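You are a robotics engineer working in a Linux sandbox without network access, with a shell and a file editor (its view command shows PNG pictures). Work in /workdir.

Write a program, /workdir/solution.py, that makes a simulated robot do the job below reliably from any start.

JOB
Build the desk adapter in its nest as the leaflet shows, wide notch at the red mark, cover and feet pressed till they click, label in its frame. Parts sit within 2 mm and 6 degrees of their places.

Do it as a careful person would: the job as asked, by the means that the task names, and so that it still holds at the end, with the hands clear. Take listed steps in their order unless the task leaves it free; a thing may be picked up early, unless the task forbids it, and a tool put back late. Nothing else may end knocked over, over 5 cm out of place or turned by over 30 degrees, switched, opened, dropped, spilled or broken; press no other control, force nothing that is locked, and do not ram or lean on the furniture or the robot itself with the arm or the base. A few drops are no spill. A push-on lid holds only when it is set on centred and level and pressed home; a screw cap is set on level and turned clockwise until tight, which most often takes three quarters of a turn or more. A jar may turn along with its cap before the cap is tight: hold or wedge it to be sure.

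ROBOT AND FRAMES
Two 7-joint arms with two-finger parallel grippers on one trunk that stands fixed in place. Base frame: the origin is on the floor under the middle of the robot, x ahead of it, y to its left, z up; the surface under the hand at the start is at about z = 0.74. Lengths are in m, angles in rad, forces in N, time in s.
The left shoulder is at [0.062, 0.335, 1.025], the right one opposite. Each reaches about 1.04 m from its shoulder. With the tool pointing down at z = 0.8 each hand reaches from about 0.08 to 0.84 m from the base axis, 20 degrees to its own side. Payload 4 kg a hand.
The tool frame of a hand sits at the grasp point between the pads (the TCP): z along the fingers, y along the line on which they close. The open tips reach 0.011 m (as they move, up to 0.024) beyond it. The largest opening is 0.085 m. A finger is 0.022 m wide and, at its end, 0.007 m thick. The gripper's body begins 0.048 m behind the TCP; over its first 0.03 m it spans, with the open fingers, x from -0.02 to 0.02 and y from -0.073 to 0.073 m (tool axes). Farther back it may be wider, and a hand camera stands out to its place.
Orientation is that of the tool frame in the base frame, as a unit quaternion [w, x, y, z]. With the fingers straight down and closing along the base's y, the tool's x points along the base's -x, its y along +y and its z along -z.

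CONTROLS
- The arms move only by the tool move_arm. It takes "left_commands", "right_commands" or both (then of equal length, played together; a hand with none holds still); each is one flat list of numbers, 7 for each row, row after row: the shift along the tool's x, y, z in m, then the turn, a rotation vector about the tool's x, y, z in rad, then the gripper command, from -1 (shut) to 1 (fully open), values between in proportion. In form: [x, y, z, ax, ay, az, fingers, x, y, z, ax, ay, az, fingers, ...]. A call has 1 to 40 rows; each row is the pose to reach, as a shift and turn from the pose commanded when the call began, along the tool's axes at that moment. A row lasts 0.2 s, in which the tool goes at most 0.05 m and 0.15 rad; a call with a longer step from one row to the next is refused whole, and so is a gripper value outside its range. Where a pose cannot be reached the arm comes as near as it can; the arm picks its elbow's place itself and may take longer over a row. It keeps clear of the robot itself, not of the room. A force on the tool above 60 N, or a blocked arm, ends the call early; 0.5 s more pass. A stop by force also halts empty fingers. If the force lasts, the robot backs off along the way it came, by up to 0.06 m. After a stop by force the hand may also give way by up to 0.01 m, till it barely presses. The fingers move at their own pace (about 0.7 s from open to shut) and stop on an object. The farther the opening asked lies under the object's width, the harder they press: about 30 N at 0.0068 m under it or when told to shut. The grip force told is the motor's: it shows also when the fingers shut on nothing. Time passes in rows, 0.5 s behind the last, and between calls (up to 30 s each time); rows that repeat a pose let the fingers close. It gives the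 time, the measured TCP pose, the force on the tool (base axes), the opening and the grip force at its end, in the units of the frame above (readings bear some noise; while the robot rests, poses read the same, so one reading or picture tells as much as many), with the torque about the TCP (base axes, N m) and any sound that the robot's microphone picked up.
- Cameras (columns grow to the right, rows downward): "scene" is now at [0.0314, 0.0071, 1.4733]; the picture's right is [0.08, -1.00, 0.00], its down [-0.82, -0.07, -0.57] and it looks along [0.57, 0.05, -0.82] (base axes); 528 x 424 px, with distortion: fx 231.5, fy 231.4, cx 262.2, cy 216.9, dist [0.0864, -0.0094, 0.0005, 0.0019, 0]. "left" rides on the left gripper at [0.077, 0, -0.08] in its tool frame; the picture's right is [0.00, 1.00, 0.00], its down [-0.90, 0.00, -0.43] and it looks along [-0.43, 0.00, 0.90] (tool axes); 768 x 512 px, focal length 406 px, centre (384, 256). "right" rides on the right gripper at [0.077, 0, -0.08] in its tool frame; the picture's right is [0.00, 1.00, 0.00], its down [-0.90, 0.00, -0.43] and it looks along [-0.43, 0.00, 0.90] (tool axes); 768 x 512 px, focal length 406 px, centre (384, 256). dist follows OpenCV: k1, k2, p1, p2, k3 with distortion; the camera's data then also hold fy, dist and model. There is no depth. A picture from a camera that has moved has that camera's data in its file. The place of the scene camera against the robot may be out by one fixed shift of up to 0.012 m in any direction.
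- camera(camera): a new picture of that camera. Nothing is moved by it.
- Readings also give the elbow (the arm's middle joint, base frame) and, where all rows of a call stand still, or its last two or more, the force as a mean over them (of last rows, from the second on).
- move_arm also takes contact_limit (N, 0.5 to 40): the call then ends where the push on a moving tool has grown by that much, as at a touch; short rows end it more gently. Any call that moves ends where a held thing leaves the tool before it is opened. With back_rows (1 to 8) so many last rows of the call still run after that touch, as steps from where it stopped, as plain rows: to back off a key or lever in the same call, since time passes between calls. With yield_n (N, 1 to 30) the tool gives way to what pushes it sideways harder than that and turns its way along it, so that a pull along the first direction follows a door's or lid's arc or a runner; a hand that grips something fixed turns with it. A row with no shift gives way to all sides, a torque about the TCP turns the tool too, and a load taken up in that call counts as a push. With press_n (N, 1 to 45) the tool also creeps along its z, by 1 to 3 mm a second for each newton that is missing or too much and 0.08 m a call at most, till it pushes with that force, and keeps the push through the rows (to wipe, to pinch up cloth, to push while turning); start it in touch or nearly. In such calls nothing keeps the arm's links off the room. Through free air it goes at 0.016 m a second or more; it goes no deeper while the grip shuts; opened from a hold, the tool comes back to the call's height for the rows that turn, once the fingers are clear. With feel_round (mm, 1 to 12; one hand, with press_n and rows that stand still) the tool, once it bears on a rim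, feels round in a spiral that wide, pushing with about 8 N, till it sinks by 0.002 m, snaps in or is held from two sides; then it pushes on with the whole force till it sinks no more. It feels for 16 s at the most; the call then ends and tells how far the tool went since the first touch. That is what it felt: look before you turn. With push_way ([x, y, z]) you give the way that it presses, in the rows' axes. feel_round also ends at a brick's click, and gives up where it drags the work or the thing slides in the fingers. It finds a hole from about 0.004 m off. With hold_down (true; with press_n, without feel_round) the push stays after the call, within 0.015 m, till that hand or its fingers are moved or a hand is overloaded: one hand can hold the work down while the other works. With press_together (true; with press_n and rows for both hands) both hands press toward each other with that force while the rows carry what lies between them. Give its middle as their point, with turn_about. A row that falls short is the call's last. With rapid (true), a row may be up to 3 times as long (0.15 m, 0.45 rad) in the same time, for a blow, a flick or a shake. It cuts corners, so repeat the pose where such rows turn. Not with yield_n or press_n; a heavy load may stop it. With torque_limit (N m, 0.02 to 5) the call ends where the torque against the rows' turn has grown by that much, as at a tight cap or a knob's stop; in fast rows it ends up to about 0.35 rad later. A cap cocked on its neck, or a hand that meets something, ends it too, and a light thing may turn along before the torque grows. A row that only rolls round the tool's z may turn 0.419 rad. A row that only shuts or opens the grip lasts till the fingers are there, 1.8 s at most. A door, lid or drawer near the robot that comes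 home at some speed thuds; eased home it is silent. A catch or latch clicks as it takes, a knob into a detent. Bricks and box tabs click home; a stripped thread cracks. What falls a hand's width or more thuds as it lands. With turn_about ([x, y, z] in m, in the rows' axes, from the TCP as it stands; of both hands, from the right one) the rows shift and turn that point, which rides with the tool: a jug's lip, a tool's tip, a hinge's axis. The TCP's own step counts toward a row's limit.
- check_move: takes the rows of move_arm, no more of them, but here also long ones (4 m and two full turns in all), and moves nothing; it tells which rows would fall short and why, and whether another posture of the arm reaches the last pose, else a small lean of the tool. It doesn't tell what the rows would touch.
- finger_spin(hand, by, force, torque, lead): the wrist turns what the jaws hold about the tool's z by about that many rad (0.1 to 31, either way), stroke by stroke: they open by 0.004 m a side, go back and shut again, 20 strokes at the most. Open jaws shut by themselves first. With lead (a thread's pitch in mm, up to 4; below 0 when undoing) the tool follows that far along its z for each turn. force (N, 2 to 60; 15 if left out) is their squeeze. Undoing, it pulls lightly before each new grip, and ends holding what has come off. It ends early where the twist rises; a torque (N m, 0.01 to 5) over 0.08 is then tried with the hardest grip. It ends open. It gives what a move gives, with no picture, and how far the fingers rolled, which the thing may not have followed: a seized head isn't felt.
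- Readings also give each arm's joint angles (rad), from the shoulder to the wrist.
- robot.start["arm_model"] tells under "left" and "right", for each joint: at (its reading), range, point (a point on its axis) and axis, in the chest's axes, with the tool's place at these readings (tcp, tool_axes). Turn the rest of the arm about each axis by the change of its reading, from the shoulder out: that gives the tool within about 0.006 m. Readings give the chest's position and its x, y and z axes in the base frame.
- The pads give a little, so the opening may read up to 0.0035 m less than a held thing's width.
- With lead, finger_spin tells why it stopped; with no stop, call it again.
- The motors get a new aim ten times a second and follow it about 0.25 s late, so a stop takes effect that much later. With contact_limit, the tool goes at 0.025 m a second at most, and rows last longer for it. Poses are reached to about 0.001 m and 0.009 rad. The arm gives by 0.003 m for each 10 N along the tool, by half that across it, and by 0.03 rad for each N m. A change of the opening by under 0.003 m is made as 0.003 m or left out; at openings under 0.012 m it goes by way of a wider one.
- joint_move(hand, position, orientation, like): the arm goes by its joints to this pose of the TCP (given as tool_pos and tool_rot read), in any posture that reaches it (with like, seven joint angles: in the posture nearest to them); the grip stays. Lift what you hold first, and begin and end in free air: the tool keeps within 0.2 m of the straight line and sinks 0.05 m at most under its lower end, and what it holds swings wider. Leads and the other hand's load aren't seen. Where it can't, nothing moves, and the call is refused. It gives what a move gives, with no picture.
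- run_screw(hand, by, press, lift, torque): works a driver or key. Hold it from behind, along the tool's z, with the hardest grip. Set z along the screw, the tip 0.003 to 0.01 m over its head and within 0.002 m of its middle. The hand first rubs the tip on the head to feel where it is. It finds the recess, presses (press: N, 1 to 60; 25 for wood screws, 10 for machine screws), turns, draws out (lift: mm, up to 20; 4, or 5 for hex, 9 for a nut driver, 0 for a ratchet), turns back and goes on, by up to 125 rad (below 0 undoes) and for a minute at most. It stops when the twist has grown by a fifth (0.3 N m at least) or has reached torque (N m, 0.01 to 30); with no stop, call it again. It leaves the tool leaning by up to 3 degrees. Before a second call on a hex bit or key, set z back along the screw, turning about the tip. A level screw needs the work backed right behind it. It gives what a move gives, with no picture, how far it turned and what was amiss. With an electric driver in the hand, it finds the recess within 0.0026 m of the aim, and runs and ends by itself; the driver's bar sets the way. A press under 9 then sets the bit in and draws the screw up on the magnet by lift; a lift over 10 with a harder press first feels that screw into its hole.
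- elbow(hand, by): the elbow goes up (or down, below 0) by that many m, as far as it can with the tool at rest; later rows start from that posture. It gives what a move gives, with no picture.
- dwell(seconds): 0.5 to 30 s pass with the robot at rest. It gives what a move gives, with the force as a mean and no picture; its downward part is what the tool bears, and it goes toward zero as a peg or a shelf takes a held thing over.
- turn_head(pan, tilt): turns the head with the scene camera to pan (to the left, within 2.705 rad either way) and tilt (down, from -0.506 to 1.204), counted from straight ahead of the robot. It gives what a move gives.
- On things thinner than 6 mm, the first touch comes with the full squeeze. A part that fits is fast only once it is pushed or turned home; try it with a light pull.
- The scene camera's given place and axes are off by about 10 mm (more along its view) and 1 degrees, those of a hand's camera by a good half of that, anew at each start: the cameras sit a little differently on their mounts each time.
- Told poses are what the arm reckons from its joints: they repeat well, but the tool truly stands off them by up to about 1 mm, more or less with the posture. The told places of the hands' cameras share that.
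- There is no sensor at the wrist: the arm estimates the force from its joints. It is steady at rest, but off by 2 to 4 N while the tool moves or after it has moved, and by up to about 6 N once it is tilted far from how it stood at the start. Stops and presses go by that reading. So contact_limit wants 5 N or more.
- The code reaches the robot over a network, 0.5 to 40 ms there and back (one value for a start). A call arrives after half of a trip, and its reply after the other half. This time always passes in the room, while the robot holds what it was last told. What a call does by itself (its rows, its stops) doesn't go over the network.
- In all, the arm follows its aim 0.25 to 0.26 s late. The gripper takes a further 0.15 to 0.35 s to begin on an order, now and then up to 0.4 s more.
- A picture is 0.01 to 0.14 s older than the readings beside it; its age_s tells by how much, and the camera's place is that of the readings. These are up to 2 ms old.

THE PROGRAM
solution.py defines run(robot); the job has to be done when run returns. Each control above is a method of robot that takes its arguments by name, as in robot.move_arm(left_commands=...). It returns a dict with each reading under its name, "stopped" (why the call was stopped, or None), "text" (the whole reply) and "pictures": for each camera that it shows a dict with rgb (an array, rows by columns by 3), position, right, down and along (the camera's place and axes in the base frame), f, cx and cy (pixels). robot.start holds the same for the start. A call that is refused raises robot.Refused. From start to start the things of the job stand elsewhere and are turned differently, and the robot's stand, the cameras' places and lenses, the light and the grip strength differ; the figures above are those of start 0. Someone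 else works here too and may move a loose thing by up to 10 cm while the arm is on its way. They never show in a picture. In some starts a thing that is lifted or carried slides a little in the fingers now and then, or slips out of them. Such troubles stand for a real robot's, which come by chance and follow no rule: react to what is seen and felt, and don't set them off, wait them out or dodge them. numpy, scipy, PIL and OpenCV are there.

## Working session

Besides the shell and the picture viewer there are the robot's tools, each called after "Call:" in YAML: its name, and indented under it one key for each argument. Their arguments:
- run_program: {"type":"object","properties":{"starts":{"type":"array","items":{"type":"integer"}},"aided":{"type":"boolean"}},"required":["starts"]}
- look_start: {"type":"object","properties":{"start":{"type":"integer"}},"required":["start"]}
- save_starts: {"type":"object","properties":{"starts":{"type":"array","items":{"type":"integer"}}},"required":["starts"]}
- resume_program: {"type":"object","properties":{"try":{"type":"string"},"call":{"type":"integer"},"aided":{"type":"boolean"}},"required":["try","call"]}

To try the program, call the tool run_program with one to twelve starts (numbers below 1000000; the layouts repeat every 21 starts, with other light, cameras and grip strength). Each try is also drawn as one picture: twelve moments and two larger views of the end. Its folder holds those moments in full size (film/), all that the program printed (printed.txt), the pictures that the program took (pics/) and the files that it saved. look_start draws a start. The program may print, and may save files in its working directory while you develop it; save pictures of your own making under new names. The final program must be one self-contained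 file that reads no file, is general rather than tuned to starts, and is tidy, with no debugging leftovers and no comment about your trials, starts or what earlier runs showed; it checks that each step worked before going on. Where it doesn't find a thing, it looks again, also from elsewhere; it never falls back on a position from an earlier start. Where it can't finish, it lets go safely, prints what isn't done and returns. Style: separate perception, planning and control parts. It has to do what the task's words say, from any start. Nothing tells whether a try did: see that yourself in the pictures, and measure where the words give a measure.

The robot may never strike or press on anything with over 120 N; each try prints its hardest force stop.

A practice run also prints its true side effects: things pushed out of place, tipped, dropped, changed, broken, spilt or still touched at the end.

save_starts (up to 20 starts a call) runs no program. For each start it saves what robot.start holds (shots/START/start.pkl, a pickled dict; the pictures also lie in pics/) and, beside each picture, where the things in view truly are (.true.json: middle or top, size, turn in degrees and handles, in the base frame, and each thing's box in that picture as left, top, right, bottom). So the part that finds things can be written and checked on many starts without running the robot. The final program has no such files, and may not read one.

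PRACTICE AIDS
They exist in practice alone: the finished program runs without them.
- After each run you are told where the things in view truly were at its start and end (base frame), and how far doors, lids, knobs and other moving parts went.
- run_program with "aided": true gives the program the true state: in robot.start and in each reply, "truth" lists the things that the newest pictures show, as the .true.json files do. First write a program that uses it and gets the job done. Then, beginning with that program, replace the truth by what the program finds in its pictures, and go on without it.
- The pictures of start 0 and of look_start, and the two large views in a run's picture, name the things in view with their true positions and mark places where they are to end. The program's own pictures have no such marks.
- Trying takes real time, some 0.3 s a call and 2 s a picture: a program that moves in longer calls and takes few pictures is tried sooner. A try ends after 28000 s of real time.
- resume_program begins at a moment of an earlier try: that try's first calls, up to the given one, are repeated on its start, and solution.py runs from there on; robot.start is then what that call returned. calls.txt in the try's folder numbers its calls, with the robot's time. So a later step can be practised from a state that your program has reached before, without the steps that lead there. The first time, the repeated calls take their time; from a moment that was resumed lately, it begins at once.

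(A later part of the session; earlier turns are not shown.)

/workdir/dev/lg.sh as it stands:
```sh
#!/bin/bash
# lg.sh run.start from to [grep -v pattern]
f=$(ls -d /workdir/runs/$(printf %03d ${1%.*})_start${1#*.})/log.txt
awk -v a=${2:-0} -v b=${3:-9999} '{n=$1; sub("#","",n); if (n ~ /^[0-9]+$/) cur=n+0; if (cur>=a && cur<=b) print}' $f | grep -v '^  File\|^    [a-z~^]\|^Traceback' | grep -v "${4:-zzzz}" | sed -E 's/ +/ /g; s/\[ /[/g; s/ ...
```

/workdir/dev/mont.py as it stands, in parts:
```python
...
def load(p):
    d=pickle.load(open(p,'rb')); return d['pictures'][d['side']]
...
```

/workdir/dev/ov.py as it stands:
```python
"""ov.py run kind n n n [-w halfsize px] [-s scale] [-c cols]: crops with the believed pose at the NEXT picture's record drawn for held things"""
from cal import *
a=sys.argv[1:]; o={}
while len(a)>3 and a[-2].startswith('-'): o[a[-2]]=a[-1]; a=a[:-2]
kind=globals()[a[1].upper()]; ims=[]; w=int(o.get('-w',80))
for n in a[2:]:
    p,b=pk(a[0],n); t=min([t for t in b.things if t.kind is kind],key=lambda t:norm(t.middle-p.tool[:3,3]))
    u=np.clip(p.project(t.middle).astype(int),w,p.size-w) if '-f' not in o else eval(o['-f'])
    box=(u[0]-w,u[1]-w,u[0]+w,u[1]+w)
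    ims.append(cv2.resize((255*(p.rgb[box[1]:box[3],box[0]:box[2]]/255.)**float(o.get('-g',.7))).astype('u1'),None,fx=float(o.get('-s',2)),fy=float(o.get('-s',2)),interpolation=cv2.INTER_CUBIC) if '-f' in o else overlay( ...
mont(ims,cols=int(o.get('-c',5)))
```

```bash
cd /workdir/dev; ./lg.sh 17.0 0 999 'probe True\|#' | head -150
```

```text
 14 25 mount left True [-1.8 -6.8 10.9 0.7 -0.2 0.2]
 14 25 mount right True [-0.1 -2.0 5.5 -0.0 0.2 -0.5]
 14 25 survey nest [610.2 85.5 740.4] y-90 t0 s0.8 m0.24; feeder [588.3 362.4 739.0] y-88 t0 s0.8 m0.01; shell [424.1 -122.4 738.9] y119 t0 s0.8 m0.07; cover [416.5 136.7
 14 25 === STEP 0 lower shell
 16 51 close True shell [424.6 -122.4 739.8] y119 t0 s0.8 m0.09
 16 51 plan ('left', 'final', 'lean 0/-0 roll 0 head 0 open 16')
 23 64 held m0.5 [0.1 0.0 -0.2 -0.0 -0.1 0.2] marks 227
 24 65 pick True w 58.0 shell [424.9 -121.7 754.8] y119 t0 s0.8 m0.09
 26 70 miss [0.4 -0.1 25.3 -0.1 0.1 0.] lag [0.2 0.5 0.3] k0.86
 28 72 miss [-0.1 0.3 17.5 0.4 -0.2 -0.1] lag [0.3 0.2 -0.1] k0.81
 30 75 miss [-0.0 0.2 -0.3 -0. -0.2 -0.1] lag [0.0 0.2 -1.1] k0.71
 32 78 set_in True click False
 34 79 inspect True [-0.1 0.3 -0.4 0.1 -0.0 -0.0] m0.7 free [-0.1 0.3 -0.5 0.0 -0.0 -0.0] m0.7 tint 0.93/32
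 34 79 === STEP 1 shield channel
 37 85 close True channel [697.5 -168.3 740.2] y57 t0 s0.7 m1.00
 37 85 plan ('right', 'final', 'lean -0/0 roll 0 head 0 open 16')
 43 94 held m0.7 [-0.1 0. 0.0 -0.5 0.4 -0.1] marks 66
 44 96 pick True w 50.7 channel [698.6 -167.6 755.1] y57 t1 s0.7 m1.00
 46 100 miss [-1.1 -0.8 28.8 0.1 0.0 0.1] lag [0.6 -0.2 0.7] k0.79
 48 102 miss [0.9 0.2 21.9 -0.0 -0.0 -0.2] lag [-0.0 0.6 0.7] k0.89
 49 105 probe False F [-0.8 -0.9 2.2] end [0.2 0.2 5.3]
 50 105 miss [-0.2 0.6 4.1 0.0 -0.0 0.0] lag [0.2 -0.0 -0.0] k0.71
 53 108 miss [0.2 -0.6 -0.0 0.0 -0.0 0.0] lag [0.6 -0.0 -1.3] k0.77
 55 111 set_in True click False
 57 112 inspect True [0.1 -0.4 0.0 -0. -0.0 0.0] m0.8 free [0.1 -0.4 0.1 -0.1 -0.1 0.0] m0.8 tint 0.25/43
 57 112 === STEP 2 circuit board
 59 115 close True board [403.8 -0.9 739.8] y62 t0 s0.8 m0.33
 59 115 plan ('left', 'final', 'lean -0/-0 roll -0 head -90 open 16')
 67 127 held m0.6 [-1.0 0.1 -0.9 0.1 -0.4 -0.0] marks 114
 68 128 pick True w 30.4 board [403.2 -1.3 755.5] y62 t1 s0.8 m0.33
 70 133 miss [-0.4 2.0 35.3 -0.0 0.1 0.3] lag [-1.1 -1.7 1.2] k0.51
 72 134 miss [-0.2 -0.0 27.5 -0.0 0.2 -0.0] lag [-1.0 -1.4 1.0] k0.50
 74 139 SLID m0.6 [0.0 0.0 0.1 0.1 -1.6 0.1] marks 38
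 74 139 miss [0.4 0.2 0.3 0.0 1.6 -0.1] lag [-1.6 -1.2 -1.1] k0.29
 76 142 set_in True click False
 78 143 inspect True [0.4 0.0 0.3 0.2 0.0 -0.0] m0.6 free [0.8 0.2 0.9 0.8 0.1 -0.3] m0.6 tint 0.98/29
 78 143 === STEP 3 output block
 80 145 close True block [736.9 -69.3 739.8] y153 t0 s0.7 m0.18
 80 145 plan ('right', 'final', 'lean -8/-8 roll -0 head 0 open 16')
 88 159 held m0.5 [0.0 -0.4 0.0 0.1 -0.2 -0.1] marks 51
 89 160 pick True w 16.0 block [738.1 -70.3 754.2] y155 t1 s0.7 m0.18
 91 164 miss [-0.8 -1.5 29.5 -0.5 -0.1 -0.0] lag [0.6 0.2 0.5] k0.75
 93 166 miss [-0.5 0.2 22.3 0.1 -0.0 0.4] lag [0.0 -0.2 -0.4] k0.71
 95 169 miss [0.0 -1.1 -0.5 -0. -0.0 0.0] lag [2.0 -0.1 -1.3] k0.73
 97 172 set_in True click False
 99 174 inspect True [-0.0 -0.1 0.0 -0. -0.0 -1.2] m0.7 free [0.8 0.9 1.5 0.1 -2.5 -0.7] m0.7 tint 0.97/16
 99 174 === STEP 4 inlet
 101 176 close True inlet [736.8 28.4 740.4] y7 t0 s0.7 m0.25
 101 176 plan ('left', 'final', 'lean -8/-8 roll -0 head -0 open 16')
 108 188 held m0.5 [-0.2 -0.0 0.5 -0.0 -0.1 0.0] marks 148
 109 190 pick True w 23.9 inlet [736.3 28.2 754.8] y6 t0 s0.7 m0.25
 111 193 miss [-0.7 2.2 30.8 0.2 0.3 -0.0] lag [-1.4 -1.6 0.8] k0.68
 113 195 miss [0.0 0.2 21.8 0.2 -0.1 0.0] lag [-1.6 -1.5 0.7] k0.75
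 115 198 miss [0.1 0.2 0.3 -0. -0.1 0.0] lag [-1.6 -1.8 -1.7] k0.54
 117 201 set_in True click False
 119 203 inspect True [0.0 0.1 0.0 -0.0 0. -0.4] m0.5 free [0.3 2.2 2.7 0.7 -1.2 0.6] m0.5 tint 0.88/26
 119 203 === STEP 5 thermal pad
 121 205 close True pad [705.7 192.3 758.1] y2 t0 s0.9 m1.00
 121 205 plan ('left', 'final', 'lean 0/-0 roll -0 head -90 open 16')
 128 213 pick False w 23.2 pad [704.9 192.1 758.1] y2 t0 s0.9 m1.00
 130 214 close True pad [705.7 193.9 758.1] y2 t0 s0.9 m1.00
 130 214 plan ('left', 'final', 'lean 0/-0 roll -0 head -90 open 16')
 136 220 held m0.9 [0.6 -0.0 -0.0 -3.5 0.0 -0.] marks 22
 137 221 pick True w 23.9 pad [706.7 193.4 772.5] y1 t3 s0.9 m1.00
 139 225 miss [-1.4 1.5 15.9 -0.1 0.0 0.2] lag [-1.0 -1.2 1.2] k0.91
 141 226 miss [-0.1 0.1 9.2 -0.1 0.0 -0.2] lag [-1.2 -1.6 0.8] k1.00
 143 228 miss [-0.0 -0.0 1.0 -0.1 0.0 -0.2] lag [-1.3 -1.4 -1.8] k1.00
 146 232 miss [0.2 -0.1 0.0 -0.1 0.0 -0.3] lag [-1.1 -0.9 -1.8] k1.00
 148 235 set_in True click False
 150 236 inspect True [0.1 -0.3 0.0 0. 0.0 0.] m0.9 free [0.7 -0.3 1.2 0.0 -0.5 -0.0] m0.9 tint 1.00/16
 150 236 === STEP 6 shield can
 153 242 close True can [538.1 -197.4 740.2] y22 t0 s0.8 m0.26
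 153 242 plan ('right', 'final', 'lean 0/0 roll 0 head -90 open 16')
 159 249 held m0.6 [0.7 0.1 0.4 -0.0 -0.5 0.1] marks 85
 160 250 pick True w 34.8 can [538.1 -197.5 755.4] y22 t1 s0.8 m0.26
 162 254 miss [-1.0 -1.2 37.2 -0.2 0.1 0.1] lag [0.6 0.5 0.2] k0.78
 164 255 miss [0.3 -0. 29.5 0.2 -0.3 0.2] lag [0.7 0.4 -0.5] k0.71
 166 260 miss [-0.4 0.1 0.4 -0.0 -0.0 -0.0] lag [0.6 -0.1 -2.3] k0.79
 168 262 set_in True click False
 170 264 inspect True [-0.5 0.4 0.1 0. 0.0 0.1] m0.8 free [-1.1 0.4 1.2 0.1 1.9 0.1] m0.9 tint 1.00/16
 170 264 === STEP 7 cover
 175 276 notch 1.66
 177 280 notch 0.66
 177 280 close True cover [416.0 138.3 739.2] y26 t0 s0.7 m2.32
 177 280 plan ('left', 'final', 'lean -0/0 roll 0 head -0 open 16')
 183 290 held m0.8 [0.2 0.0 -0.6 -0.0 0.2 0.1] marks 145
 184 291 pick True w 58.0 cover [417.1 136.9 754.8] y26 t0 s0.7 m2.32
 186 295 miss [-0.8 1.0 28.8 -0.0 0.1 0.2] lag [-0.6 -1.5 0.9] k0.97
 188 296 miss [0.4 0.0 22.5 -0.0 0.1 0.1] lag [-0.6 -1.1 1.4] k0.98
 189 300 probe False F [1.1 -2.1 1.] end [1.1 0.8 7.9]
 190 300 SLID m0.8 [0.0 -0.1 -0.1 -0.0 -0.9 -0.0] marks 149
 190 300 miss [0.5 0.1 7.3 -1.4 -0.1 -0.3] lag [-0.1 0.0 -0.0] k0.23
 192 304 probe False F [0.4 -1.2 1.2] end [0.1 0.2 2.2]
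 193 304 miss [0.5 -0.6 1.5 -0.4 -0.0 -0.3] lag [0.1 0.1 0.0] k0.99
 196 310 set_in True click True
 198 311 inspect True [0.5 -0.6 -0.0 -0.0 -0.0 -0.2] m0.9 free [0.5 -0.7 -0.0 -0.0 -0.0 -0.2] m0.9 tint 0.90/36
 198 311 === STEP 8 rubber foot
 200 315 close True foot [720.5 370.2 740.2] y2 t0 s0.8 m0.10
 200 315 plan ('left', 'final', 'lean -0/0 roll -0 head 0 open 16')
 206 321 held m0.5 [-0.8 -0.1 0.4 -0.0 0.2 0.] marks 76
 207 322 pick True w 12.3 foot [720. 371.3 754.5] y4 t0 s0.8 m0.10
 209 326 miss [0.7 0.7 19.6 0.4 0.0 0.] lag [-0.3 0.4 -0.1] k0.88
 211 327 miss [-0.5 -0.3 10.6 -0.1 -0.0 0.] lag [-0.2 0.2 0.1] k0.82
 212 329 probe False F [-1.5 -1.4 7.7] end [0.9 -0.3 3.9]
 213 329 miss [0.1 1.0 1.9 0.0 -0.0 0.] lag [0.1 0.0 -0.1] k0.82
 216 335 set_in True click True
 218 336 inspect True [-0.5 0.4 1.9 -0.0 0.0 -0.] m0.8 free [-0.6 1.1 2.9 -0.2 0.5 0.2] m0.8 tint 1.00/16
 218 336 === STEP 9 rubber foot
 220 339 close True foot [583.6 255.8 740.1] y-0 t0 s0.8 m0.15
 220 339 plan ('left', 'final', 'lean 0/-0 roll -0 head -0 open 16')
 226 349 held m0.0 = marks 0
 227 350 pick True w 12.3 foot [583.8 256.0 755.8] y-2 t0 s0.8 m0.15
 229 353 SLID m0.5 [-0.2 -0.0 -0.1 0.0 0.3 -0.] marks 70
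 229 353 miss [0.1 0.0 18.4 0.4 -0.1 0.] lag [0.2 -0.0 0.8] k0.00
 231 355 miss [-0.0 0.1 11.9 0.0 -0.2 0.] lag [-0. -0.4 -0.0] k0.91
 232 358 probe False F [0.3 -1.4 2.] end [0.2 -0.1 4.2]
 233 358 miss [0.1 0.7 2.7 0.0 0.2 -0.] lag [-0.3 -0.1 -0.3] k0.77
 236 364 set_in True click True
 238 365 inspect True [0.0 1.0 1.5 -0.0 0.0 0.] m0.8 free [-0.0 1.5 2.3 -0.4 0.5 1.2] m0.8 tint 1.00/16
 238 365 === STEP 10 rubber foot
 240 367 close True foot [503.6 225.1 740.1] y1 t0 s0.8 m0.16
 240 367 plan ('left', 'final', 'lean -0/-0 roll -0 head 0 open 16')
 247 376 held m0.5 [-0.8 -0.1 0.5 -0.0 0.3 0.] marks 80
 248 377 pick True w 12.3 foot [503.0 224. 754.1] y2 t0 s0.8 m0.16
 250 381 miss [1.0 -0.1 18.5 -0.2 -0.2 0.] lag [0.1 0.5 0.4] k0.79
 252 382 miss [0.0 -0.5 10.5 -0.2 0.2 -0.] lag [0.7 0.5 0.7] k0.80
 254 384 miss [-0.4 0.9 1.5 0.5 0.3 0.] lag [-0.1 0.6 -2.9] k0.71
 257 390 set_in True click True
 259 392 inspect False [0.2 2.2 1.9 -0.0 0.0 -0.] m0.7 free [0.1 2.8 3.2 -0.7 0.6 0.3] m0.8 tint 1.00/16
 261 396 inspect False [0.2 1.8 1.4 -0.0 0.0 -0.] m0.8 free [0.1 1.5 1.4 -1.5 0.4 -1.2] m0.8 tint 1.00/16
 263 400 inspect False [0.1 1.8 1.4 -0.0 0.0 -0.] m0.7 free [0.0 1.6 1.4 -1.3 0.4 -1.0] m0.7 tint 0.95/16
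 263 400 === STEP 11 rubber foot
 265 403 close True foot [600.9 -16.0 740.0] y-3 t0 s0.8 m0.13
 265 403 plan ('left', 'final', 'lean 0/0 roll -0 head 0 open 16')
 273 414 held m0.5 [0.0 -0.0 0.6 -0.0 0.2 0.] marks 78
 274 416 pick True w 12.3 foot [601.1 -14.7 754.5] y-3 t0 s0.8 m0.13
 276 419 miss [-0.2 -0.7 19.1 -0.0 0.0 0.] lag [-0.0 -0.4 -1.1] k0.73
 278 420 miss [-0.2 0.6 10.7 0.0 0.0 -0.] lag [-0.4 -0.7 -0.4] k0.69
 279 423 probe False F [1.1 -1. 9.9] end [1.4 0.3 4.6]
 280 423 miss [0.0 1.3 1.8 0.2 0.0 -0.] lag [0.1 0.1 0.2] k0.71
 283 428 set_in True click True
 285 430 inspect False [0.2 1.9 1.6 -0.0 0. 0.] m0.6 free [0.2 2.5 2.8 -0.8 -0.0 0.6] m0.7 tint 1.00/16
 287 433 inspect False [0.2 1.9 1.6 -0.0 0.0 0.] m0.7 free [-0.0 1.6 1.6 -1.4 1.3 0.5] m0.7 tint 0.97/16
 289 436 inspect False [0.1 1.8 1.4 -0.0 0.0 -0.] m0.7 free [0.0 1.7 1.5 -0.9 0.8 -1.1] m0.7 tint 1.00/16
```

```bash
cd /workdir/dev; ./lg.sh 17.1 60 190 'probe True\|#' | head -70; echo; ./lg.sh 17.3 85 999; tail -22 ../runs/017_start3/log.txt | grep 'in '
```

```text
 62 115 held m0.7 [0.1 0.1 0.3 -0.0 -0.0 0.1] marks 122
 63 116 pick True w 30.8 board [611.4 -231.9 755.6] y-52 t0 s0.8 m0.27
 65 118 miss [-0.3 0.3 35.1 0.3 -0.1 -0.1] lag [0.0 0.0 0.3] k0.81
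 67 120 miss [0.0 -0.1 26.9 -0.2 0.0 0.2] lag [-0.1 0.4 0.6] k0.85
 68 124 probe False F [0.8 -0.9 1.1] end [0.6 -0.8 6.2]
 69 124 miss [0.5 0.6 4.7 0.3 0.1 0.3] lag [0.5 -0.6 0.3] k0.63
 71 127 probe False F [1. -0.8 -0.6] end [-0.7 0.5 5.2]
 72 127 miss [-0.5 -1.1 4.2 -0.6 0.0 -0.1] lag [-0.5 -0.2 -0.1] k0.67
 74 130 probe False F [-0.5 -1.5 -2.] end [0.8 0.9 5.4]
 75 130 miss [-0.3 1.9 4.3 0.7 0.2 0.0] lag [0.0 0.1 0.1] k0.63
 77 134 probe False F [0.4 -1.2 -1.1] end [-0.3 -0.8 5.1]
 78 134 SLID m0.6 [-0.1 0.0 -0.0 0.0 0.4 -0.0] marks 45
 78 134 miss [0.6 -2.2 4.0 -1.0 -0.1 0.1] lag [-0.0 0. -0.1] k0.43
 80 137 probe False F [1. -1.1 0.] end [0.8 1.2 5.5]
 81 137 miss [-0.3 2.1 4.4 0.8 -0.1 0.0] lag [0.2 0.2 -0.0] k0.98
 83 141 probe False F [0.7 -1.2 0.3] end [-0.8 -1.3 5.6]
 84 141 miss [-0.1 -2.2 4.4 -0.5 -0.2 0.1] lag [0.1 -0.2 0.2] k1.00
 86 144 probe False F [0. -1.3 1.3] end [-0.2 0.1 5.5]
 88 152 miss [1.1 -2.2 -1.0 -0.4 -0.0 0.0] lag [-0.2 -0.0 -0.1] k0.62
 90 155 set_in True click False
 92 156 inspect False [1.0 -1.9 0.1 0.1 0. 0.0] m0.7 free [1.2 -1.8 0.4 0.4 -0.1 -0.0] m0.7 tint 1.00/29
 94 161 inspect False [1.1 -1.9 0.3 0.2 0. 0.0] m0.7 free [1.1 -1.8 0.3 0.4 0.0 -0.] m0.7 tint 0.97/29
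 96 165 inspect False [1.1 -1.9 0.2 0.2 0.0 0.0] m0.6 free [1.1 -1.8 0.2 0.5 0.4 0.0] m0.7 tint 0.98/29
 98 167 close True board [659.3 -15.5 759.5] y-90 t0 s0.7 m0.24
 98 167 plan ('right', 'final', 'lean -0/-0 roll -0 head -90 open 16')
 105 178 held m0.7 [0.2 0.1 0.1 0.2 0.2 -0.0] marks 45
 106 180 pick True w 30.8 board [658.5 -16.1 774.2] y-90 t1 s0.7 m0.24
 108 181 miss [-0.3 0.6 36. 0.2 0.2 -0.2] lag [-0.7 0.4 0.0] k0.93
 110 182 miss [0.2 -0.4 27.9 -0.2 -0.2 0.2] lag [-0.4 0.2 -0.4] k0.89
 111 185 probe False F [0.7 -1.2 1.] end [1.3 0.7 22.6]
 112 185 miss [-1.2 -0.1 20.6 0.5 0.2 0.3] lag [0.1 0.2 -0.0] k0.91
 114 188 probe False F [1. -1.8 0.2] end [-1.0 -0.8 23.3]
 115 188 miss [1.9 -2.3 21.1 -0.0 -0.5 -0.2] lag [-0.0 -0.2 -0.1] k0.91
 117 192 probe False F [0.5 -1.6 1.4] end [0.5 0.4 23.1]
 118 192 miss [-1.3 1.3 20.8 -0.1 0.0 0.1] lag [-0.1 -0.1 0.0] k0.91
 120 195 probe False F [-0.1 -1.8 2.] end [0.8 0.5 23.4]
 121 195 miss [-0.4 -0.3 21.1 -0.5 -0.3 0.1] lag [0.4 0.3 0.3] k0.91
 123 198 probe False F [-0.4 -1.7 1.1] end [-0.5 -0.6 22.9]
 124 198 miss [2.4 -0.8 20.9 -0.0 -0.5 -0.3] lag [-0.1 -0.3 -0.2] k0.96
 126 201 probe False F [0.9 -1.8 0.1] end [-0.7 0.3 22.9]
 127 201 miss [-3.4 0.2 20.6 0.1 0.5 0.2] lag [0.0 0.3 -0.0] k0.91
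 129 206 probe False F [0.9 -1.6 -0.4] end [0.0 -0.2 8.7]
 131 211 miss [1.8 -3.6 -0.2 -0.3 -0.4 -0.1] lag [0. 0.1 0.3] k0.51
 133 214 set_in True click False
 135 215 inspect False [1.4 -3.4 0.2 0.4 0.1 -0.1] m0.7 free [1.4 -3.4 0.2 0.4 0.1 -0.1] m0.7 tint 1.00/29
 138 221 inspect False [1.4 -3.4 0.1 0.6 0.0 -0.0] m0.7 free [1.4 -3.4 0.1 0.6 0.0 -0.0] m0.7 tint 1.00/29
 141 229 inspect False [1.4 -3.4 0.2 0.5 -0. -0.0] m0.7 free [1.4 -3.4 0.2 0.5 -0.0 -0.0] m0.7 tint 0.66/29
 143 231 close True board [659.8 -16.1 759.] y-90 t1 s0.8 m0.28
 143 231 plan ('right', 'final', 'lean -0/-0 roll -1 head -90 open 16')
 150 243 held m0.6 [0.4 0.1 0.7 0.0 0.1 -0.2] marks 45
 151 244 pick True w 30.8 board [659.7 -15.7 774.2] y-91 t1 s0.8 m0.28
 153 245 miss [0.8 1.2 33.8 -0.0 -0.1 -0.1] lag [0.3 -0.3 0.6] k0.91
 155 246 miss [-1.0 1.4 28.1 0.0 -0.1 0.4] lag [-0.8 -0.1 0.7] k0.91
 156 250 probe False F [0.6 -1. -0.4] end [1.3 0.0 8.5]
 157 250 miss [0.1 1.6 7.2 0.6 0.2 -0.1] lag [-0.1 -0.0 0.0] k1.00
 160 254 miss [0.4 -2.2 0.6 0.0 -0.1 0.3] lag [0.5 0.1 -1.9] k1.00
 162 257 set_in True click False
 164 258 inspect False [0.1 -2.2 0.2 0.1 0.0 0.1] m0.6 free [0.3 -2.1 0.5 0.5 -0.1 0.0] m0.7 tint 1.00/29
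 166 263 inspect False [0.2 -2.1 0.3 0.4 0.1 0.1] m0.7 free [0.2 -2.1 0.3 0.4 0.1 0.1] m0.7 tint 0.98/29
 168 267 inspect False [0.2 -2.2 0.1 0.2 0.0 0.1] m0.6 free [0.1 -2.1 0.1 0.5 0.2 0.1] m0.6 tint 0.99/29
 184 293 survey nest [659.2 -13.4 740.9] y-90 t0 s0.8 m0.25; feeder [594.9 275.7 738.8] y-91 t0 s0.8 m0.11; cover [613.7 128.0 739.3] y-87 t0 s0.8 m0.00; board [659.6 -14
 186 297 close True board [660.6 -14.3 760.3] y-90 t0 s0.8 m0.32
 186 297 plan ('right', 'final', 'lean -0/-0 roll -0 head -90 open 16')

 #85 {} left hand out of reach, approached as far as the arm can: row 3 (row 3: joint 7 at its end (1 is at the shoulder); short by 0.0 m and 0.017 rad)
 #86 {} left hand out of reach, approached as far as the arm can: row 1 (row 1: joint 7 at its end (1 is at the shoulder); short by 0.015 m and 0.035 rad)
 #87 {} left hand out of reach, approached as far as the arm can: row 2 (row 2: joint 7 at its end (1 is at the shoulder); short by 0.007 m and 0.0 rad)
 #88 {} left hand out of reach, approached as far as the arm can: row 1 (row 1: joint 7 at its end (1 is at the shoulder); short by 0.013 m and 0.035 rad)
 #89 {} left hand out of reach, approached as far as the arm can: row 2 (row 2: joint 7 at its end (1 is at the shoulder); short by 0.006 m and 0.0 rad)
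 90 181 miss [122.0 -89.4 65.9 -0.1 -0.2 23.8] lag [-0.3 0.0 -0.1] k0.94
 #91 {} left hand out of reach, approached as far as the arm can: row 2 (row 2: joint 7 at its end (1 is at the shoulder); short by 0.004 m and 0.017 rad)
 92 182 miss [121.3 -89.8 66.1 -0.1 -0.1 23.8] lag [0.0 -0.0 0.0] k0.93
 #93 {'contact_limit': 7} left hand out of reach, approached as far as the arm can: row 1 (row 1: joint 7 at its end (1 is at the shoulder); short by 0.015 m and 0.035 ra
 93 183 probe False F [-0.6 -0.1 1.6] end [-88.5 -120.0 67.4]
 94 183 miss [120.6 -89.3 66.1 -0.0 0.0 23.8] lag [0.3 0.1 0.0] k0.96
 #95 {} left hand out of reach, approached as far as the arm can: row 2 (row 2: joint 7 at its end (1 is at the shoulder); short by 0.003 m and 0.0 rad)
 #96 {'contact_limit': 7} left hand out of reach, approached as far as the arm can: row 1 (row 1: joint 7 at its end (1 is at the shoulder); short by 0.029 m and 0.035 ra
 96 185 probe False F [-0.5 -0.9 0.5] end [-178.3 -238.7 69.3]
 97 185 miss [119.0 -89.8 68.4 0.0 0.1 23.8] lag [-0.0 -0.0 -0.3] k0.91
 #98 {} left hand out of reach, approached as far as the arm can: row 3 (row 3: joint 7 at its end (1 is at the shoulder); short by 0.006 m and 0.017 rad)
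 #99 {'contact_limit': 7} left hand out of reach, approached as far as the arm can: row 1 (row 1: joint 7 at its end (1 is at the shoulder); short by 0.043 m and 0.035 ra
 99 187 probe False F [-0.2 0.7 1.5] end [-265.4 -352.8 72.2]
 100 187 miss [113.9 -85.8 70.5 0.2 -0.0 24.3] lag [-0.1 -0.0 0.2] k0.93
 #101 {} left hand out of reach, approached as far as the arm can: row 3 (row 3: joint 7 at its end (1 is at the shoulder); short by 0.006 m and 0.017 rad)
 ~~~~~~^^^
 ~~~~~~~~~~~~~~^^^^^^^^^^^^
 ~~~~~~~~~~~^^^^^^^^^^^^^^^^^^^^^^
 ~~~~~~~~~~~~~~~~~^^^^^^^^^^^^^^^^^
 ~~~~~~~~~~~~~^^^^^^^^^^^^^^^^
 ~~~~~~~~~^^^^^^^^^^^^^^^^^^^^^^^^^^^
 ~~~~~~~~~~~~~~~~~~~^^^^^^^^^^^^^^^^^^^^^^^^^^^^^^^^^^^^^^^^^^^^^^
 ~^^^^^^
 ~~~~~~~~~~~~^^
Refused: row 1 steps farther than a row can; nothing moved
  File "solution.py", line 1787, in lower_in
    arm.probe([frame(shift + EZ * z) @ aim for z, shift in course if z < height], 7, 0.01)
  File "solution.py", line 2024, in g
  File "solution.py", line 1614, in probe
  File "solution.py", line 1567, in send
  File "solution.py", line 2010, in g
    s.n+=1; r=f(**kw); s.last=r if 'clock' in r else s.last
```

```bash
cd /workdir/dev; ./lg.sh 17.3 14 85 'probe True\|miss' | cut -c1-230; grep -n "" ../runs/017_start3/calls.txt | sed -n 80,86p | cut -c1-200; python - <<'E'
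import json
d=json.load(open('/workdir/shots/0/pics/000_scene.true.json')); print(d.keys()); print({k:v for k,v in d.items() if k!='things'})
E
```

```text
 14 25 mount left True [-5.8 -0.9 11.4 0.2 0.3 0.8]
 14 25 mount right True [1.6 2.3 9.6 0.1 0.6 0.1]
 14 25 survey nest [661.2 85.4 740.7] y-90 t0 s0.9 m0.22; feeder [529.7 356.9 739.4] y-80 t0 s0.8 m0.09; shell [793.2 -208.0 740.0] y-166 t0 s0.8 m0.09; cover [490.0 196.
 14 25 === STEP 0 lower shell
 16 56 close True shell [793.4 -208.3 740.3] y-166 t0 s0.8 m0.13
 16 56 plan ('left', 'final', 'lean 62/62 roll -0 head -0 open 16')
 18 66 ELBOW left [0.4 0.2 1.0]
 20 68 ELBOW left [0.4 0.2 1.0]
 21 70 ELBOW left [0.4 0.2 1.]
 22 71 ELBOW left [0.4 0.2 0.9]
 23 73 ELBOW left [0.4 0.2 0.9]
 24 73 held m0.7 [0.3 -0.0 0.8 0.3 0.2 -0.0] marks 237
 25 74 ELBOW left [0.4 0.2 1.0]
 25 74 pick True w 58.1 shell [793.9 -207.9 753.8] y-165 t0 s0.8 m0.13
 #26 {}  the held thing left the tool
 26 76 SLIP shell [773.6 -168.2 798.6] y-151 t8 s0.8 m0.13
 30 85 ABOUT True shell [790.1 -204.4 739.7] y-163 t0 s0.9 m0.12
 35 99 close True shell [790.3 -204.9 739.9] y-163 t0 s0.8 m0.11
 35 99 plan ('left', 'final', 'lean 54/54 roll -0 head -0 open 16')
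 39 111 ELBOW left [0.4 0.2 1.0]
 40 113 ELBOW left [0.4 0.2 1.0]
 41 115 ELBOW left [0.4 0.1 1.0]
 42 115 held m0.7 [0.4 -0.0 0.0 -0.0 0.1 0.2] marks 236
 43 116 ELBOW left [0.4 0.1 1.0]
 43 116 pick True w 58.1 shell [792.2 -203.8 754.4] y-163 t0 s0.8 m0.11
 45 120 SLID m0.7 [-2.2 0.0 2.2 0.0 1.4 -0.1] marks 245
 51 127 set_in True click False
 53 128 inspect True [0.2 0.4 -0.2 0.0 0.0 -0.0] m0.7 free [0.2 0.5 -0.5 0.5 0.0 -0.0] m0.7 tint 1.00/23
 53 128 === STEP 1 shield channel
 55 132 close True channel [784.8 43.5 739.] y87 t0 s0.7 m1.00
 55 132 plan ('left', 'final', 'lean 15/15 roll -0 head -0 open 16')
 61 139 held m0.8 [0.1 0.0 -0.1 0.0 0.0 -0.2] marks 112
 62 141 pick True w 51.3 channel [784.5 44.0 754.4] y-93 t0 s0.7 m1.00
 70 152 set_in True click False
 72 153 inspect True [0.1 0.0 -0.2 0.0 0. 0.1] m0.9 free [0.2 -0.0 -0.4 -0.1 -0.1 0.1] m0.9 tint 0.69/43
 72 153 === STEP 2 circuit board
 75 159 close True board [493.6 -147.4 740.5] y-49 t0 s0.8 m0.27
 75 159 plan ('left', 'final', 'lean 0/-0 roll -0 head -90 open 16')
 82 172 held m0.6 [0.1 0.0 -0.7 -0.0 0.0 0.1] marks 114
 83 173 pick True w 30.3 board [494.4 -146.8 756.0] y-49 t0 s0.8 m0.27
 #84 {} left hand out of reach, approached as far as the arm can: row 5 (row 5: joint 7 at its end (1 is at the shoulder); short by 0.041 m and 0.105 rad)
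 #85 {} left hand out of reach, approached as far as the arm can: row 3 (row 3: joint 7 at its end (1 is at the shoulder); short by 0.0 m and 0.017 rad)
80:80 170.1 s move_arm
81:81 172.0 s move_arm
82:82 172.0 s camera
83:83 173.4 s move_arm
84:84 176.0 s move_arm
85:85 177.1 s move_arm
86:86 177.9 s move_arm
dict_keys(['time_s', 'things'])
{'time_s': 0.0}
```

```bash
cd /workdir/dev; for s in 14 2 10; do echo "--- $s"; ./lg.sh 17.$s 14 999 'probe\|miss\|#\|close True\|held\|notch' | grep -v "inspect True\|set_in True click False\|pick True\|'final'" | cut -c1-150| head -48; done
```

```text
--- 14
 14 24 mount left True [-4.5 4.5 3.0 0.1 0.2 0.]
 14 24 mount right True [-3.6 4.4 -2.8 -0.3 -0.1 0.5]
 14 24 survey nest [611.5 135.1 740.4] y-90 t0 s0.8 m0.20; feeder [556.5 437.6 738.6] y-75 t0 s0.8 m0.06; cover [514.2 266.8 739.2] y-86 t0 s0.9 m0.00
 14 24 === STEP 0 lower shell
 34 78 === STEP 1 shield channel
 36 81 plan ('RAKE', 'right', array([0.85, -0.11, 0.7]), array([0.76, -0.13, 0.7]))
 45 102 ABOUT False channel [776.2 -123.7 740.0] y18 t0 s0.5 m1.00
 65 132 === STEP 2 circuit board
 80 152 SLID m0.6 [-0.1 0.0 0.1 0.0 -0.1 -0.1] marks 42
 84 157 === STEP 3 output block
 104 184 === STEP 4 inlet
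 111 195 ABOUT False 
 111 195 close False inlet [841.3 -277.4 739.9] y90 t0 s0.1 m0.01
 125 217 survey nest [611.0 135.1 740.6] y-90 t0 s0.8 m0.20; feeder [556.5 437.6 738.6] y-75 t0 s0.8 m0.06; cover [514.2 266.8 739.2] y-86 t0 s0.9 m0.
 145 247 === STEP 5 thermal pad
 164 270 === STEP 6 shield can
 186 306 === STEP 7 cover
 205 333 SLID m0.8 [0.0 -0. -0.1 -0.0 -3.8 0.0] marks 190
 208 337 SLID m0.8 [-0.2 0.0 -0.4 -0.0 6.2 -0.1] marks 214
 211 342 SLID m0.8 [0.1 -0.0 -0.3 -0. -4.8 0.0] marks 186
 217 349 SLID m0.8 [0. 0. -0.0 -0.0 -1.9 -0.] marks 201
 220 353 SLID m0.8 [-0.0 0. -0.1 0.0 1.9 -0.0] marks 177
 223 359 set_in True click True
 225 360 === STEP 8 rubber foot
 243 384 set_in True click True
 245 386 === STEP 9 rubber foot
 263 413 set_in True click True
 265 415 === STEP 10 rubber foot
 283 439 set_in True click True
 285 441 === STEP 11 rubber foot
 303 464 set_in True click True
--- 2
 14 25 mount left True [2. -0.2 1.0 0.0 -0.2 -0.0]
 14 25 mount right True [-3.4 -4.8 0.9 -0.6 0.5 0.2]
 14 25 survey nest [610.2 85.4 740.1] y-90 t0 s0.8 m0.24; feeder [595.4 378.4 738.6] y-93 t0 s0.8 m0.14; cover [444.1 174.3 738.7] y-44 t0 s0.8 m0.00;
 14 25 === STEP 0 lower shell
 36 83 === STEP 1 shield channel
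 56 112 inspect False [-0.2 -0.1 -0. -0.0 -0.0 0.2] m0.8 free [-0.2 -0.2 0.0 -0.2 -0.0 0.2] m0.8 tint 0.22/43
 58 116 === STEP 2 circuit board
 80 150 === STEP 3 output block
 99 178 === STEP 4 inlet
 119 209 === STEP 5 thermal pad
 142 235 inspect False [1.7 -1.5 -0.0 -0. -0. 0.1] m0.8 free [4.0 -1.7 4.6 -0.6 -3.4 0.4] m0.9 tint 1.00/16
 144 238 inspect False [2.5 -1.4 1.7 0.4 -1.3 0.2] m0.8 free [2.5 -1.4 1.7 0.4 -1.3 0.1] m0.8 tint 1.00/16
 146 242 inspect False [2.6 -1.5 1.9 0.7 -1.0 0.1] m0.8 free [2.6 -1.5 1.9 0.7 -1.0 0.1] m0.8 tint 1.00/16
 155 253 pick False w 23.0 pad [609.5 82.4 780.9] y-90 t1 s0.9 m1.00
 164 264 pick False w 23.0 pad [608.6 83.1 780.6] y-90 t1 s0.9 m1.00
 177 283 survey nest [610.2 85.9 740.0] y-90 t0 s0.8 m0.24; feeder [595.4 378.4 738.6] y-93 t0 s0.8 m0.14; cover [444.1 174.3 738.7] y-44 t0 s0.8 m0.0
 187 302 pick False w 22.6 pad [608.0 83.1 780.6] y-88 t1 s0.9 m1.00
 211 333 === STEP 6 shield can
 232 366 === STEP 7 cover
 251 391 SLID m0.8 [-0.0 -0.0 -0.1 0.0 -3.2 0.0] marks 184
 266 409 SLID m0.8 [-0.0 0. -0.1 -0.0 0.7 -0.0] marks 186
 270 430 SLID m0.8 [-0.0 -0.0 -0.1 0.0 1.3 -0.0] marks 171
 273 436 set_in True click True
 275 437 === STEP 8 rubber foot
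 293 463 set_in True click True
 295 464 === STEP 9 rubber foot
 304 480 SLIP foot [746.2 116.5 754.9] y-93 t0 s0.8 m0.10
 307 483 ABOUT True foot [495.7 303.4 739.9] y-1 t0 s0.8 m1.00; foot [534.6 282.5 739.9] y1 t0 s0.8 m1.00; foot [747.3 112.2 741.3] y-167 t42 s0.8 m0.
 326 515 set_in True click True
 328 517 === STEP 10 rubber foot
 355 554 set_in True click True
 357 555 === STEP 11 rubber foot
 370 580 pick False w 12.5 foot [747.3 112. 741.4] y-164 t42 s0.8 m0.10
 391 616 set_in True click True
--- 10
 14 25 mount left True [-1.4 4.9 0.1 -0.3 0.1 -0.2]
 14 25 mount right True [-8.5 2.6 2.9 0.8 0.3 -0.2]
 14 25 survey nest [610.2 -14.6 739.6] y-90 t0 s0.8 m0.23; feeder [511.1 254.3 738.8] y-72 t0 s0.8 m0.15; shell [525.9 -195.3 739.5] y-50 t0 s0.8 m0.0
 14 25 === STEP 0 lower shell
 33 76 === STEP 1 shield channel
 48 99 SLID m0.8 [-0.0 -0.0 -0.6 0.6 0.2 0.1] marks 20
 52 103 === STEP 2 circuit board
 71 127 === STEP 3 output block
 91 156 === STEP 4 inlet
 111 186 === STEP 5 thermal pad
 131 213 === STEP 6 shield can
 151 245 === STEP 7 cover
 182 297 set_in True click True
 184 298 === STEP 8 rubber foot
 201 323 SLIP foot [660.0 -35.4 792.5] y23 t0 s0.8 m0.26
 206 334 ABOUT True foot [603.7 144.6 739.9] y0 t0 s0.8 m1.00; foot [626.7 212.8 739.9] y-1 t0 s0.8 m1.00; foot [505.4 1.2 739.9] y0 t0 s0.8 m1.00; fo
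 230 386 set_in True click True
 232 388 === STEP 9 rubber foot
 251 420 set_in True click True
 253 421 === STEP 10 rubber foot
 271 450 set_in True click True
 273 451 === STEP 11 rubber foot
 275 453 plan ('left', 'relay', 'lean 50/-40 roll -0 head 45 open 16')
 292 483 plan ('left', 'relay', 'lean 20/-28 roll -0 head 45 open 16')
 325 534 set_in True click True
```

```bash
cd /workdir/dev; ./lg.sh 17.10 184 232 'probe True' | cut -c1-260; echo; ./lg.sh 17.10 273 330 'probe True' | cut -c1-200
```

```text
 184 298 inspect True [-0.5 -0.6 -0.1 -0.0 -0. 0.0] m0.8 free [-0.5 -0.6 -0.1 -0.1 -0.0 0.0] m0.8 tint 0.86/36
 184 298 === STEP 8 rubber foot
 187 305 close True foot [663.4 301.6 739.9] y1 t0 s0.8 m0.26
 187 305 plan ('left', 'final', 'lean -8/-8 roll -0 head 113 open 16')
 193 312 held m0.5 [0.3 0.1 0.0 -0.0 -0.1 0.0] marks 75
 194 313 pick True w 12.5 foot [662.3 302. 754.4] y-68 t0 s0.8 m0.26
 198 319 miss [1.1 2.7 19.9 -0.0 -0.1 0.] lag [0.5 -1.2 0.6] k0.99
 200 321 miss [-0.0 -0.2 10.9 -0.0 -0.1 0.] lag [0.2 -0.9 0.6] k0.97
 #201 {'contact_limit': 7}  the held thing left the tool
 201 323 SLIP foot [660.0 -35.4 792.5] y23 t0 s0.8 m0.26
 206 334 ABOUT True foot [603.7 144.6 739.9] y0 t0 s0.8 m1.00; foot [626.7 212.8 739.9] y-1 t0 s0.8 m1.00; foot [505.4 1.2 739.9] y0 t0 s0.8 m1.00; foot [662.2 -35.2 790.
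 211 355 close True foot [661.9 -33.0 790.2] y-60 t36 s0.8 m0.14
 211 355 plan ('right', 'final', 'lean 26/-10 roll -0 head -112 open 16')
 220 370 held m0.4 [-0.4 0.0 -0.3 0.0 -0. -0.] marks 72
 221 372 pick True w 12.9 foot [662.9 -34.1 805.4] y-75 t36 s0.8 m0.14
 223 376 miss [-1.9 2.1 18.7 0.1 0.2 -0.] lag [-1.2 0.3 -0.9] k0.79
 225 378 miss [-0.5 0.2 10.6 0.2 0.3 0.] lag [-1.4 0.9 -0.6] k0.71
 226 380 probe False F [-2.4 0. 4.8] end [1.5 -0.6 4.1]
 227 380 miss [0.0 -0.2 1.3 -0.0 -0.3 0.] lag [-0.0 -0.2 -0.1] k0.78
 #228 {'press_n': 25} heard: snap
 230 386 set_in True click True
 232 388 inspect True [0.1 1.6 2.0 0. 0. -0.] m0.8 free [-0.0 2.8 3.4 0.4 0.3 -0.6] m0.8 tint 1.00/16
 232 388 === STEP 9 rubber foot

 273 451 inspect True [-0.3 0.2 1.1 -0.0 -0. 0.] m0.8 free [-0.3 0.7 2.3 -0.3 -0.2 0.2] m0.8 tint 1.00/16
 273 451 === STEP 11 rubber foot
 275 453 close True foot [502.2 1.1 752.0] y152 t180 s0.8 m0.12
 275 453 plan ('left', 'relay', 'lean 50/-40 roll -0 head 45 open 16')
 281 466 held m0.6 [-0.2 0.0 0.1 0. -0.0 0.0] marks 60
 282 467 pick True w 11.9 foot [501.3 0.4 766.8] y131 t180 s0.8 m0.12
 292 483 close True foot [466.8 1.3 746.4] y-54 t90 s0.7 m0.13
 292 483 plan ('left', 'relay', 'lean 20/-28 roll -0 head 45 open 16')
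 298 495 held m0.3 [-0.6 0. -0.1 -0.0 0.0 0.0] marks 63
 299 497 pick True w 12.5 foot [464.1 5.3 761.4] y-49 t90 s0.7 m0.13
 309 511 close True foot [462.8 2.3 740.9] y-46 t41 s0.8 m0.18
 309 511 plan ('left', 'final', 'lean 21/-20 roll -0 head 45 open 16')
 315 520 held m0.5 [0.3 0.0 0.0 0.0 -0.1 -0.] marks 81
 316 521 pick True w 11.9 foot [463.9 2.7 755.8] y-45 t42 s0.8 m0.18
 318 524 miss [0.7 0.2 18.5 0.1 -0.1 0.] lag [-0.3 0.5 1.2] k0.99
 320 526 miss [-0.1 -0.0 11.7 -0.1 0.1 -0.] lag [-0.2 0.5 0.4] k0.90
 #321 {'contact_limit': 7}  touch
 321 528 probe False F [2.1 0.8 2.3] end [1.2 -0.0 4.1]
 322 528 miss [-0.1 1.3 2.9 -0.0 0.0 -0.] lag [0.3 0.0 0.2] k0.67
 #323 {'press_n': 25} heard: snap
 325 534 set_in True click True
 327 536 inspect True [-0.2 0.7 1.1 -0. 0. 0.] m0.8 free [-0.2 1.5 2.0 0.1 0.0 0.5] m0.8 tint 0.96/16
```

```bash
cd /workdir/dev; ./lg.sh 17.2 119 160 'zzz' | cut -c1-200; ./lg.sh 17.2 186 211 'probe True' | cut -c1-150; echo; ./lg.sh 17.2 240 275 'probe' | cut -c1-150;  echo; ./lg.sh 17.14 198 225 'probe' | cut -c1-150
```

```text
 119 209 inspect True [0.3 -0.1 0.0 0. -0. -0.3] m0.6 free [0.6 1.1 1.9 0.3 -0.8 0.2] m0.6 tint 0.89/26
 119 209 === STEP 5 thermal pad
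 121 211 close True pad [712.3 241.5 758.0] y2 t0 s0.9 m1.00
 121 211 plan ('left', 'final', 'lean 0/-0 roll -0 head -90 open 16')
 125 216 probe True F [-1.6 -0.3 1.4] end [0.4 0.1 0.2]
 128 218 held m0.7 [-0.7 -0.1 0.2 4.9 0.0 0.0] marks 40
 129 220 pick True w 24.6 pad [711.5 241.9 772.5] y1 t5 s0.9 m1.00
 131 223 miss [-0.8 -0.1 16.9 -0.0 0.2 0.1] lag [0.3 -0.4 -0.1] k0.80
 133 224 miss [-0.1 0.2 8.7 -0.0 0.2 -0.3] lag [0.1 -0.5 0.0] k0.65
 #134 {'contact_limit': 7}  touch
 134 227 probe False F [-0.1 -0.6 2.4] end [0.4 -0.0 3.9]
 135 227 miss [0.4 0.1 2.0 0.0 -0.2 0.1] lag [0.2 -0.3 0.1] k0.72
 #137 {'contact_limit': 7}  touch
 137 230 probe False F [-0.2 0. 2.5] end [-0.1 0.1 3.9]
 138 230 miss [-0.1 -0.3 -0. -0.0 -0.1 -0.3] lag [-0.1 0.0 0.1] k0.78
 140 234 set_in True click False
 142 235 inspect False [1.7 -1.5 -0.0 -0. -0. 0.1] m0.8 free [4.0 -1.7 4.6 -0.6 -3.4 0.4] m0.9 tint 1.00/16
 144 238 inspect False [2.5 -1.4 1.7 0.4 -1.3 0.2] m0.8 free [2.5 -1.4 1.7 0.4 -1.3 0.1] m0.8 tint 1.00/16
 146 242 inspect False [2.6 -1.5 1.9 0.7 -1.0 0.1] m0.8 free [2.6 -1.5 1.9 0.7 -1.0 0.1] m0.8 tint 1.00/16
 148 244 close True pad [609.6 82.9 781.2] y-89 t1 s0.9 m1.00
 148 244 plan ('left', 'final', 'lean 1/-0 roll -1 head -90 open 16')
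 152 250 probe True F [0.4 -0.4 1.] end [-0.8 0.3 -0.7]
 155 253 pick False w 23.0 pad [609.5 82.4 780.9] y-90 t1 s0.9 m1.00
 157 255 close True pad [608.7 82.9 780.8] y-90 t1 s0.9 m1.00
 157 255 plan ('left', 'final', 'lean 1/-0 roll -1 head -90 open 16')
 187 302 pick False w 22.6 pad [608.0 83.1 780.6] y-88 t1 s0.9 m1.00
 189 303 close True pad [607.5 83.2 780.4] y-89 t1 s0.9 m1.00
 189 303 plan ('left', 'final', 'lean 7/8 roll 1 head -90 open 16')
 196 314 held m0.7 [-0.7 0.5 0.2 -0.8 -0.0 -0.0] marks 41
 197 316 pick True w 24.2 pad [608.6 82.5 795.8] y92 t2 s0.9 m1.00
 200 322 miss [-0.5 -0.3 17.3 0.3 0.3 0.1] lag [0.7 -0.1 0.1] k0.68
 202 323 miss [-0.3 0.0 8.8 -0.1 -0.1 -0.3] lag [0.5 -0.6 0.5] k0.61
 204 325 miss [-0.2 0.3 1.3 -0.1 -0.0 0.1] lag [0.3 -0.6 -2.9] k0.59
 207 328 miss [0.2 0.1 0.0 -0.1 -0.0 0.1] lag [0.2 -0.4 -2.9] k0.63
 209 332 set_in True click False
 211 333 inspect True [0.2 0.3 0.0 0. -0.0 -0.1] m0.9 free [0.8 0.3 1.5 0.4 -1.9 -0.3] m0.9 tint 1.00/16
 211 333 === STEP 6 shield can

 244 382 held m0.8 [-0.7 -0.0 -0.4 0.0 0.3 -0.0] marks 189
 245 383 pick True w 58.1 cover [443.9 174.3 754.3] y-44 t0 s0.8 m2.13
 247 386 miss [-0.3 -0.7 28.8 0.3 0.2 0.1] lag [0.9 -0.4 0.7] k0.98
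 249 387 miss [0.1 0.3 21.9 -0.2 -0.2 -0.2] lag [0.4 -0.1 0.8] k0.97
 #250 {'contact_limit': 7}  touch
 251 391 SLID m0.8 [-0.0 -0.0 -0.1 0.0 -3.2 0.0] marks 184
 251 391 miss [0.2 -0.2 4.8 -3.8 0.0 -0.0] lag [0.1 -0.0 -0.1] k0.32
 #253 {'contact_limit': 7}  touch
 254 395 miss [0.1 0.3 2.9 -2.9 0.0 0.0] lag [0.0 -0.1 -0.1] k1.00
 #256 {'contact_limit': 7}  touch
 257 398 miss [0.5 0.9 3.5 -3.7 0.0 0.0] lag [-0.1 -0.1 0.0] k0.99
 #259 {'contact_limit': 7}  touch
 260 402 miss [-0.2 -0.5 3.3 -3.5 0.1 -0.3] lag [-0.0 0.1 0.1] k0.99
 #262 {'contact_limit': 7}  touch
 263 406 miss [-0.4 0.3 4.6 -3.9 -0.3 -0.4] lag [0.0 -0.2 0.0] k1.00
 #265 {'contact_limit': 7}  touch
 266 409 SLID m0.8 [-0.0 0. -0.1 -0.0 0.7 -0.0] marks 186
 266 409 miss [0.5 -0.6 11.0 -2.3 0.1 0.2] lag [-0. 0.2 -0.1] k0.45
 #268 {'contact_limit': 7}  touch
 #269 {'press_n': 12, 'feel_round': 2.5}   [0.0003, -0.001, -0.0008]
 270 430 SLID m0.8 [-0.0 -0.0 -0.1 0.0 1.3 -0.0] marks 171
 270 430 miss [1.0 -0.3 1.0 -0.9 0. 0.3] lag [0.1 -0.1 0.2] k0.27
 #271 {'press_n': 30} heard: snap
 273 436 set_in True click True
 275 437 inspect True [0.2 0.4 -0.1 -0.0 -0.0 0.4] m0.8 free [0.2 0.4 -0.2 -0.1 -0.0 0.4] m0.8 tint 0.91/36
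 275 437 === STEP 8 rubber foot

 198 325 held m0.8 [0.0 -0.0 -0.2 0.1 0.1 0.0] marks 228
 199 326 pick True w 58.0 cover [513.7 267.2 754.9] y-87 t0 s0.8 m3.33
 201 329 miss [0.5 -0.6 29.2 0.2 -0.1 -0.0] lag [0.7 0.5 0.1] k0.96
 203 330 miss [-0.4 0.8 21.8 -0.2 -0.1 0.0] lag [-0.3 0.2 0.5] k0.95
 #204 {'contact_limit': 7}  touch
 205 333 SLID m0.8 [0.0 -0. -0.1 -0.0 -3.8 0.0] marks 190
 205 333 miss [-0.1 0.1 4.4 -4.2 -0.1 -0.0] lag [0.2 0.0 -0.1] k0.31
 208 337 SLID m0.8 [-0.2 0.0 -0.4 -0.0 6.2 -0.1] marks 214
 208 337 miss [-0.5 0.1 2.7 2.6 0.0 0.5] lag [0.7 -0.3 -3.7] k0.08
 #210 {'contact_limit': 7}  touch
 211 342 SLID m0.8 [0.1 -0.0 -0.3 -0. -4.8 0.0] marks 186
 211 342 miss [-0.0 -0.6 3.1 -2.5 0.3 0.4] lag [-0.2 -0.0 0.1] k0.09
 #213 {'contact_limit': 7}  touch
 214 346 miss [0.6 -0.5 2.7 -2.5 -0.0 0.4] lag [0.0 0.0 -0.0] k0.98
 217 349 SLID m0.8 [0. 0. -0.0 -0.0 -1.9 -0.] marks 201
 217 349 miss [0.4 2.7 4.1 -4.2 -0.3 -0.1] lag [-0.1 -0.1 -0.2] k0.34
 #219 {'contact_limit': 7}  touch
 220 353 SLID m0.8 [-0.0 0. -0.1 0.0 1.9 -0.0] marks 177
 220 353 miss [-0.4 -2.1 1.9 -2.0 -0.1 -0.1] lag [0.2 0.1 -0.0] k0.29
 #221 {'press_n': 30} heard: snap
 223 359 set_in True click True
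 225 360 inspect True [-0.5 -1.5 -0.1 -0.0 0. 0.4] m0.8 free [-0.5 -1.6 -0.2 -0.1 0. 0.4] m0.8 tint 0.94/36
 225 360 === STEP 8 rubber foot
```

```bash
cd /workdir/dev; python ov.py 17.2 pad 128 135 138 142 144 146 148 157 196 211 -w 70 -s 2.6 -c 5 && ls -la v.png
```

```text
-rw-r--r-- 1 agent agent 1246689 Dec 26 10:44 v.png
```

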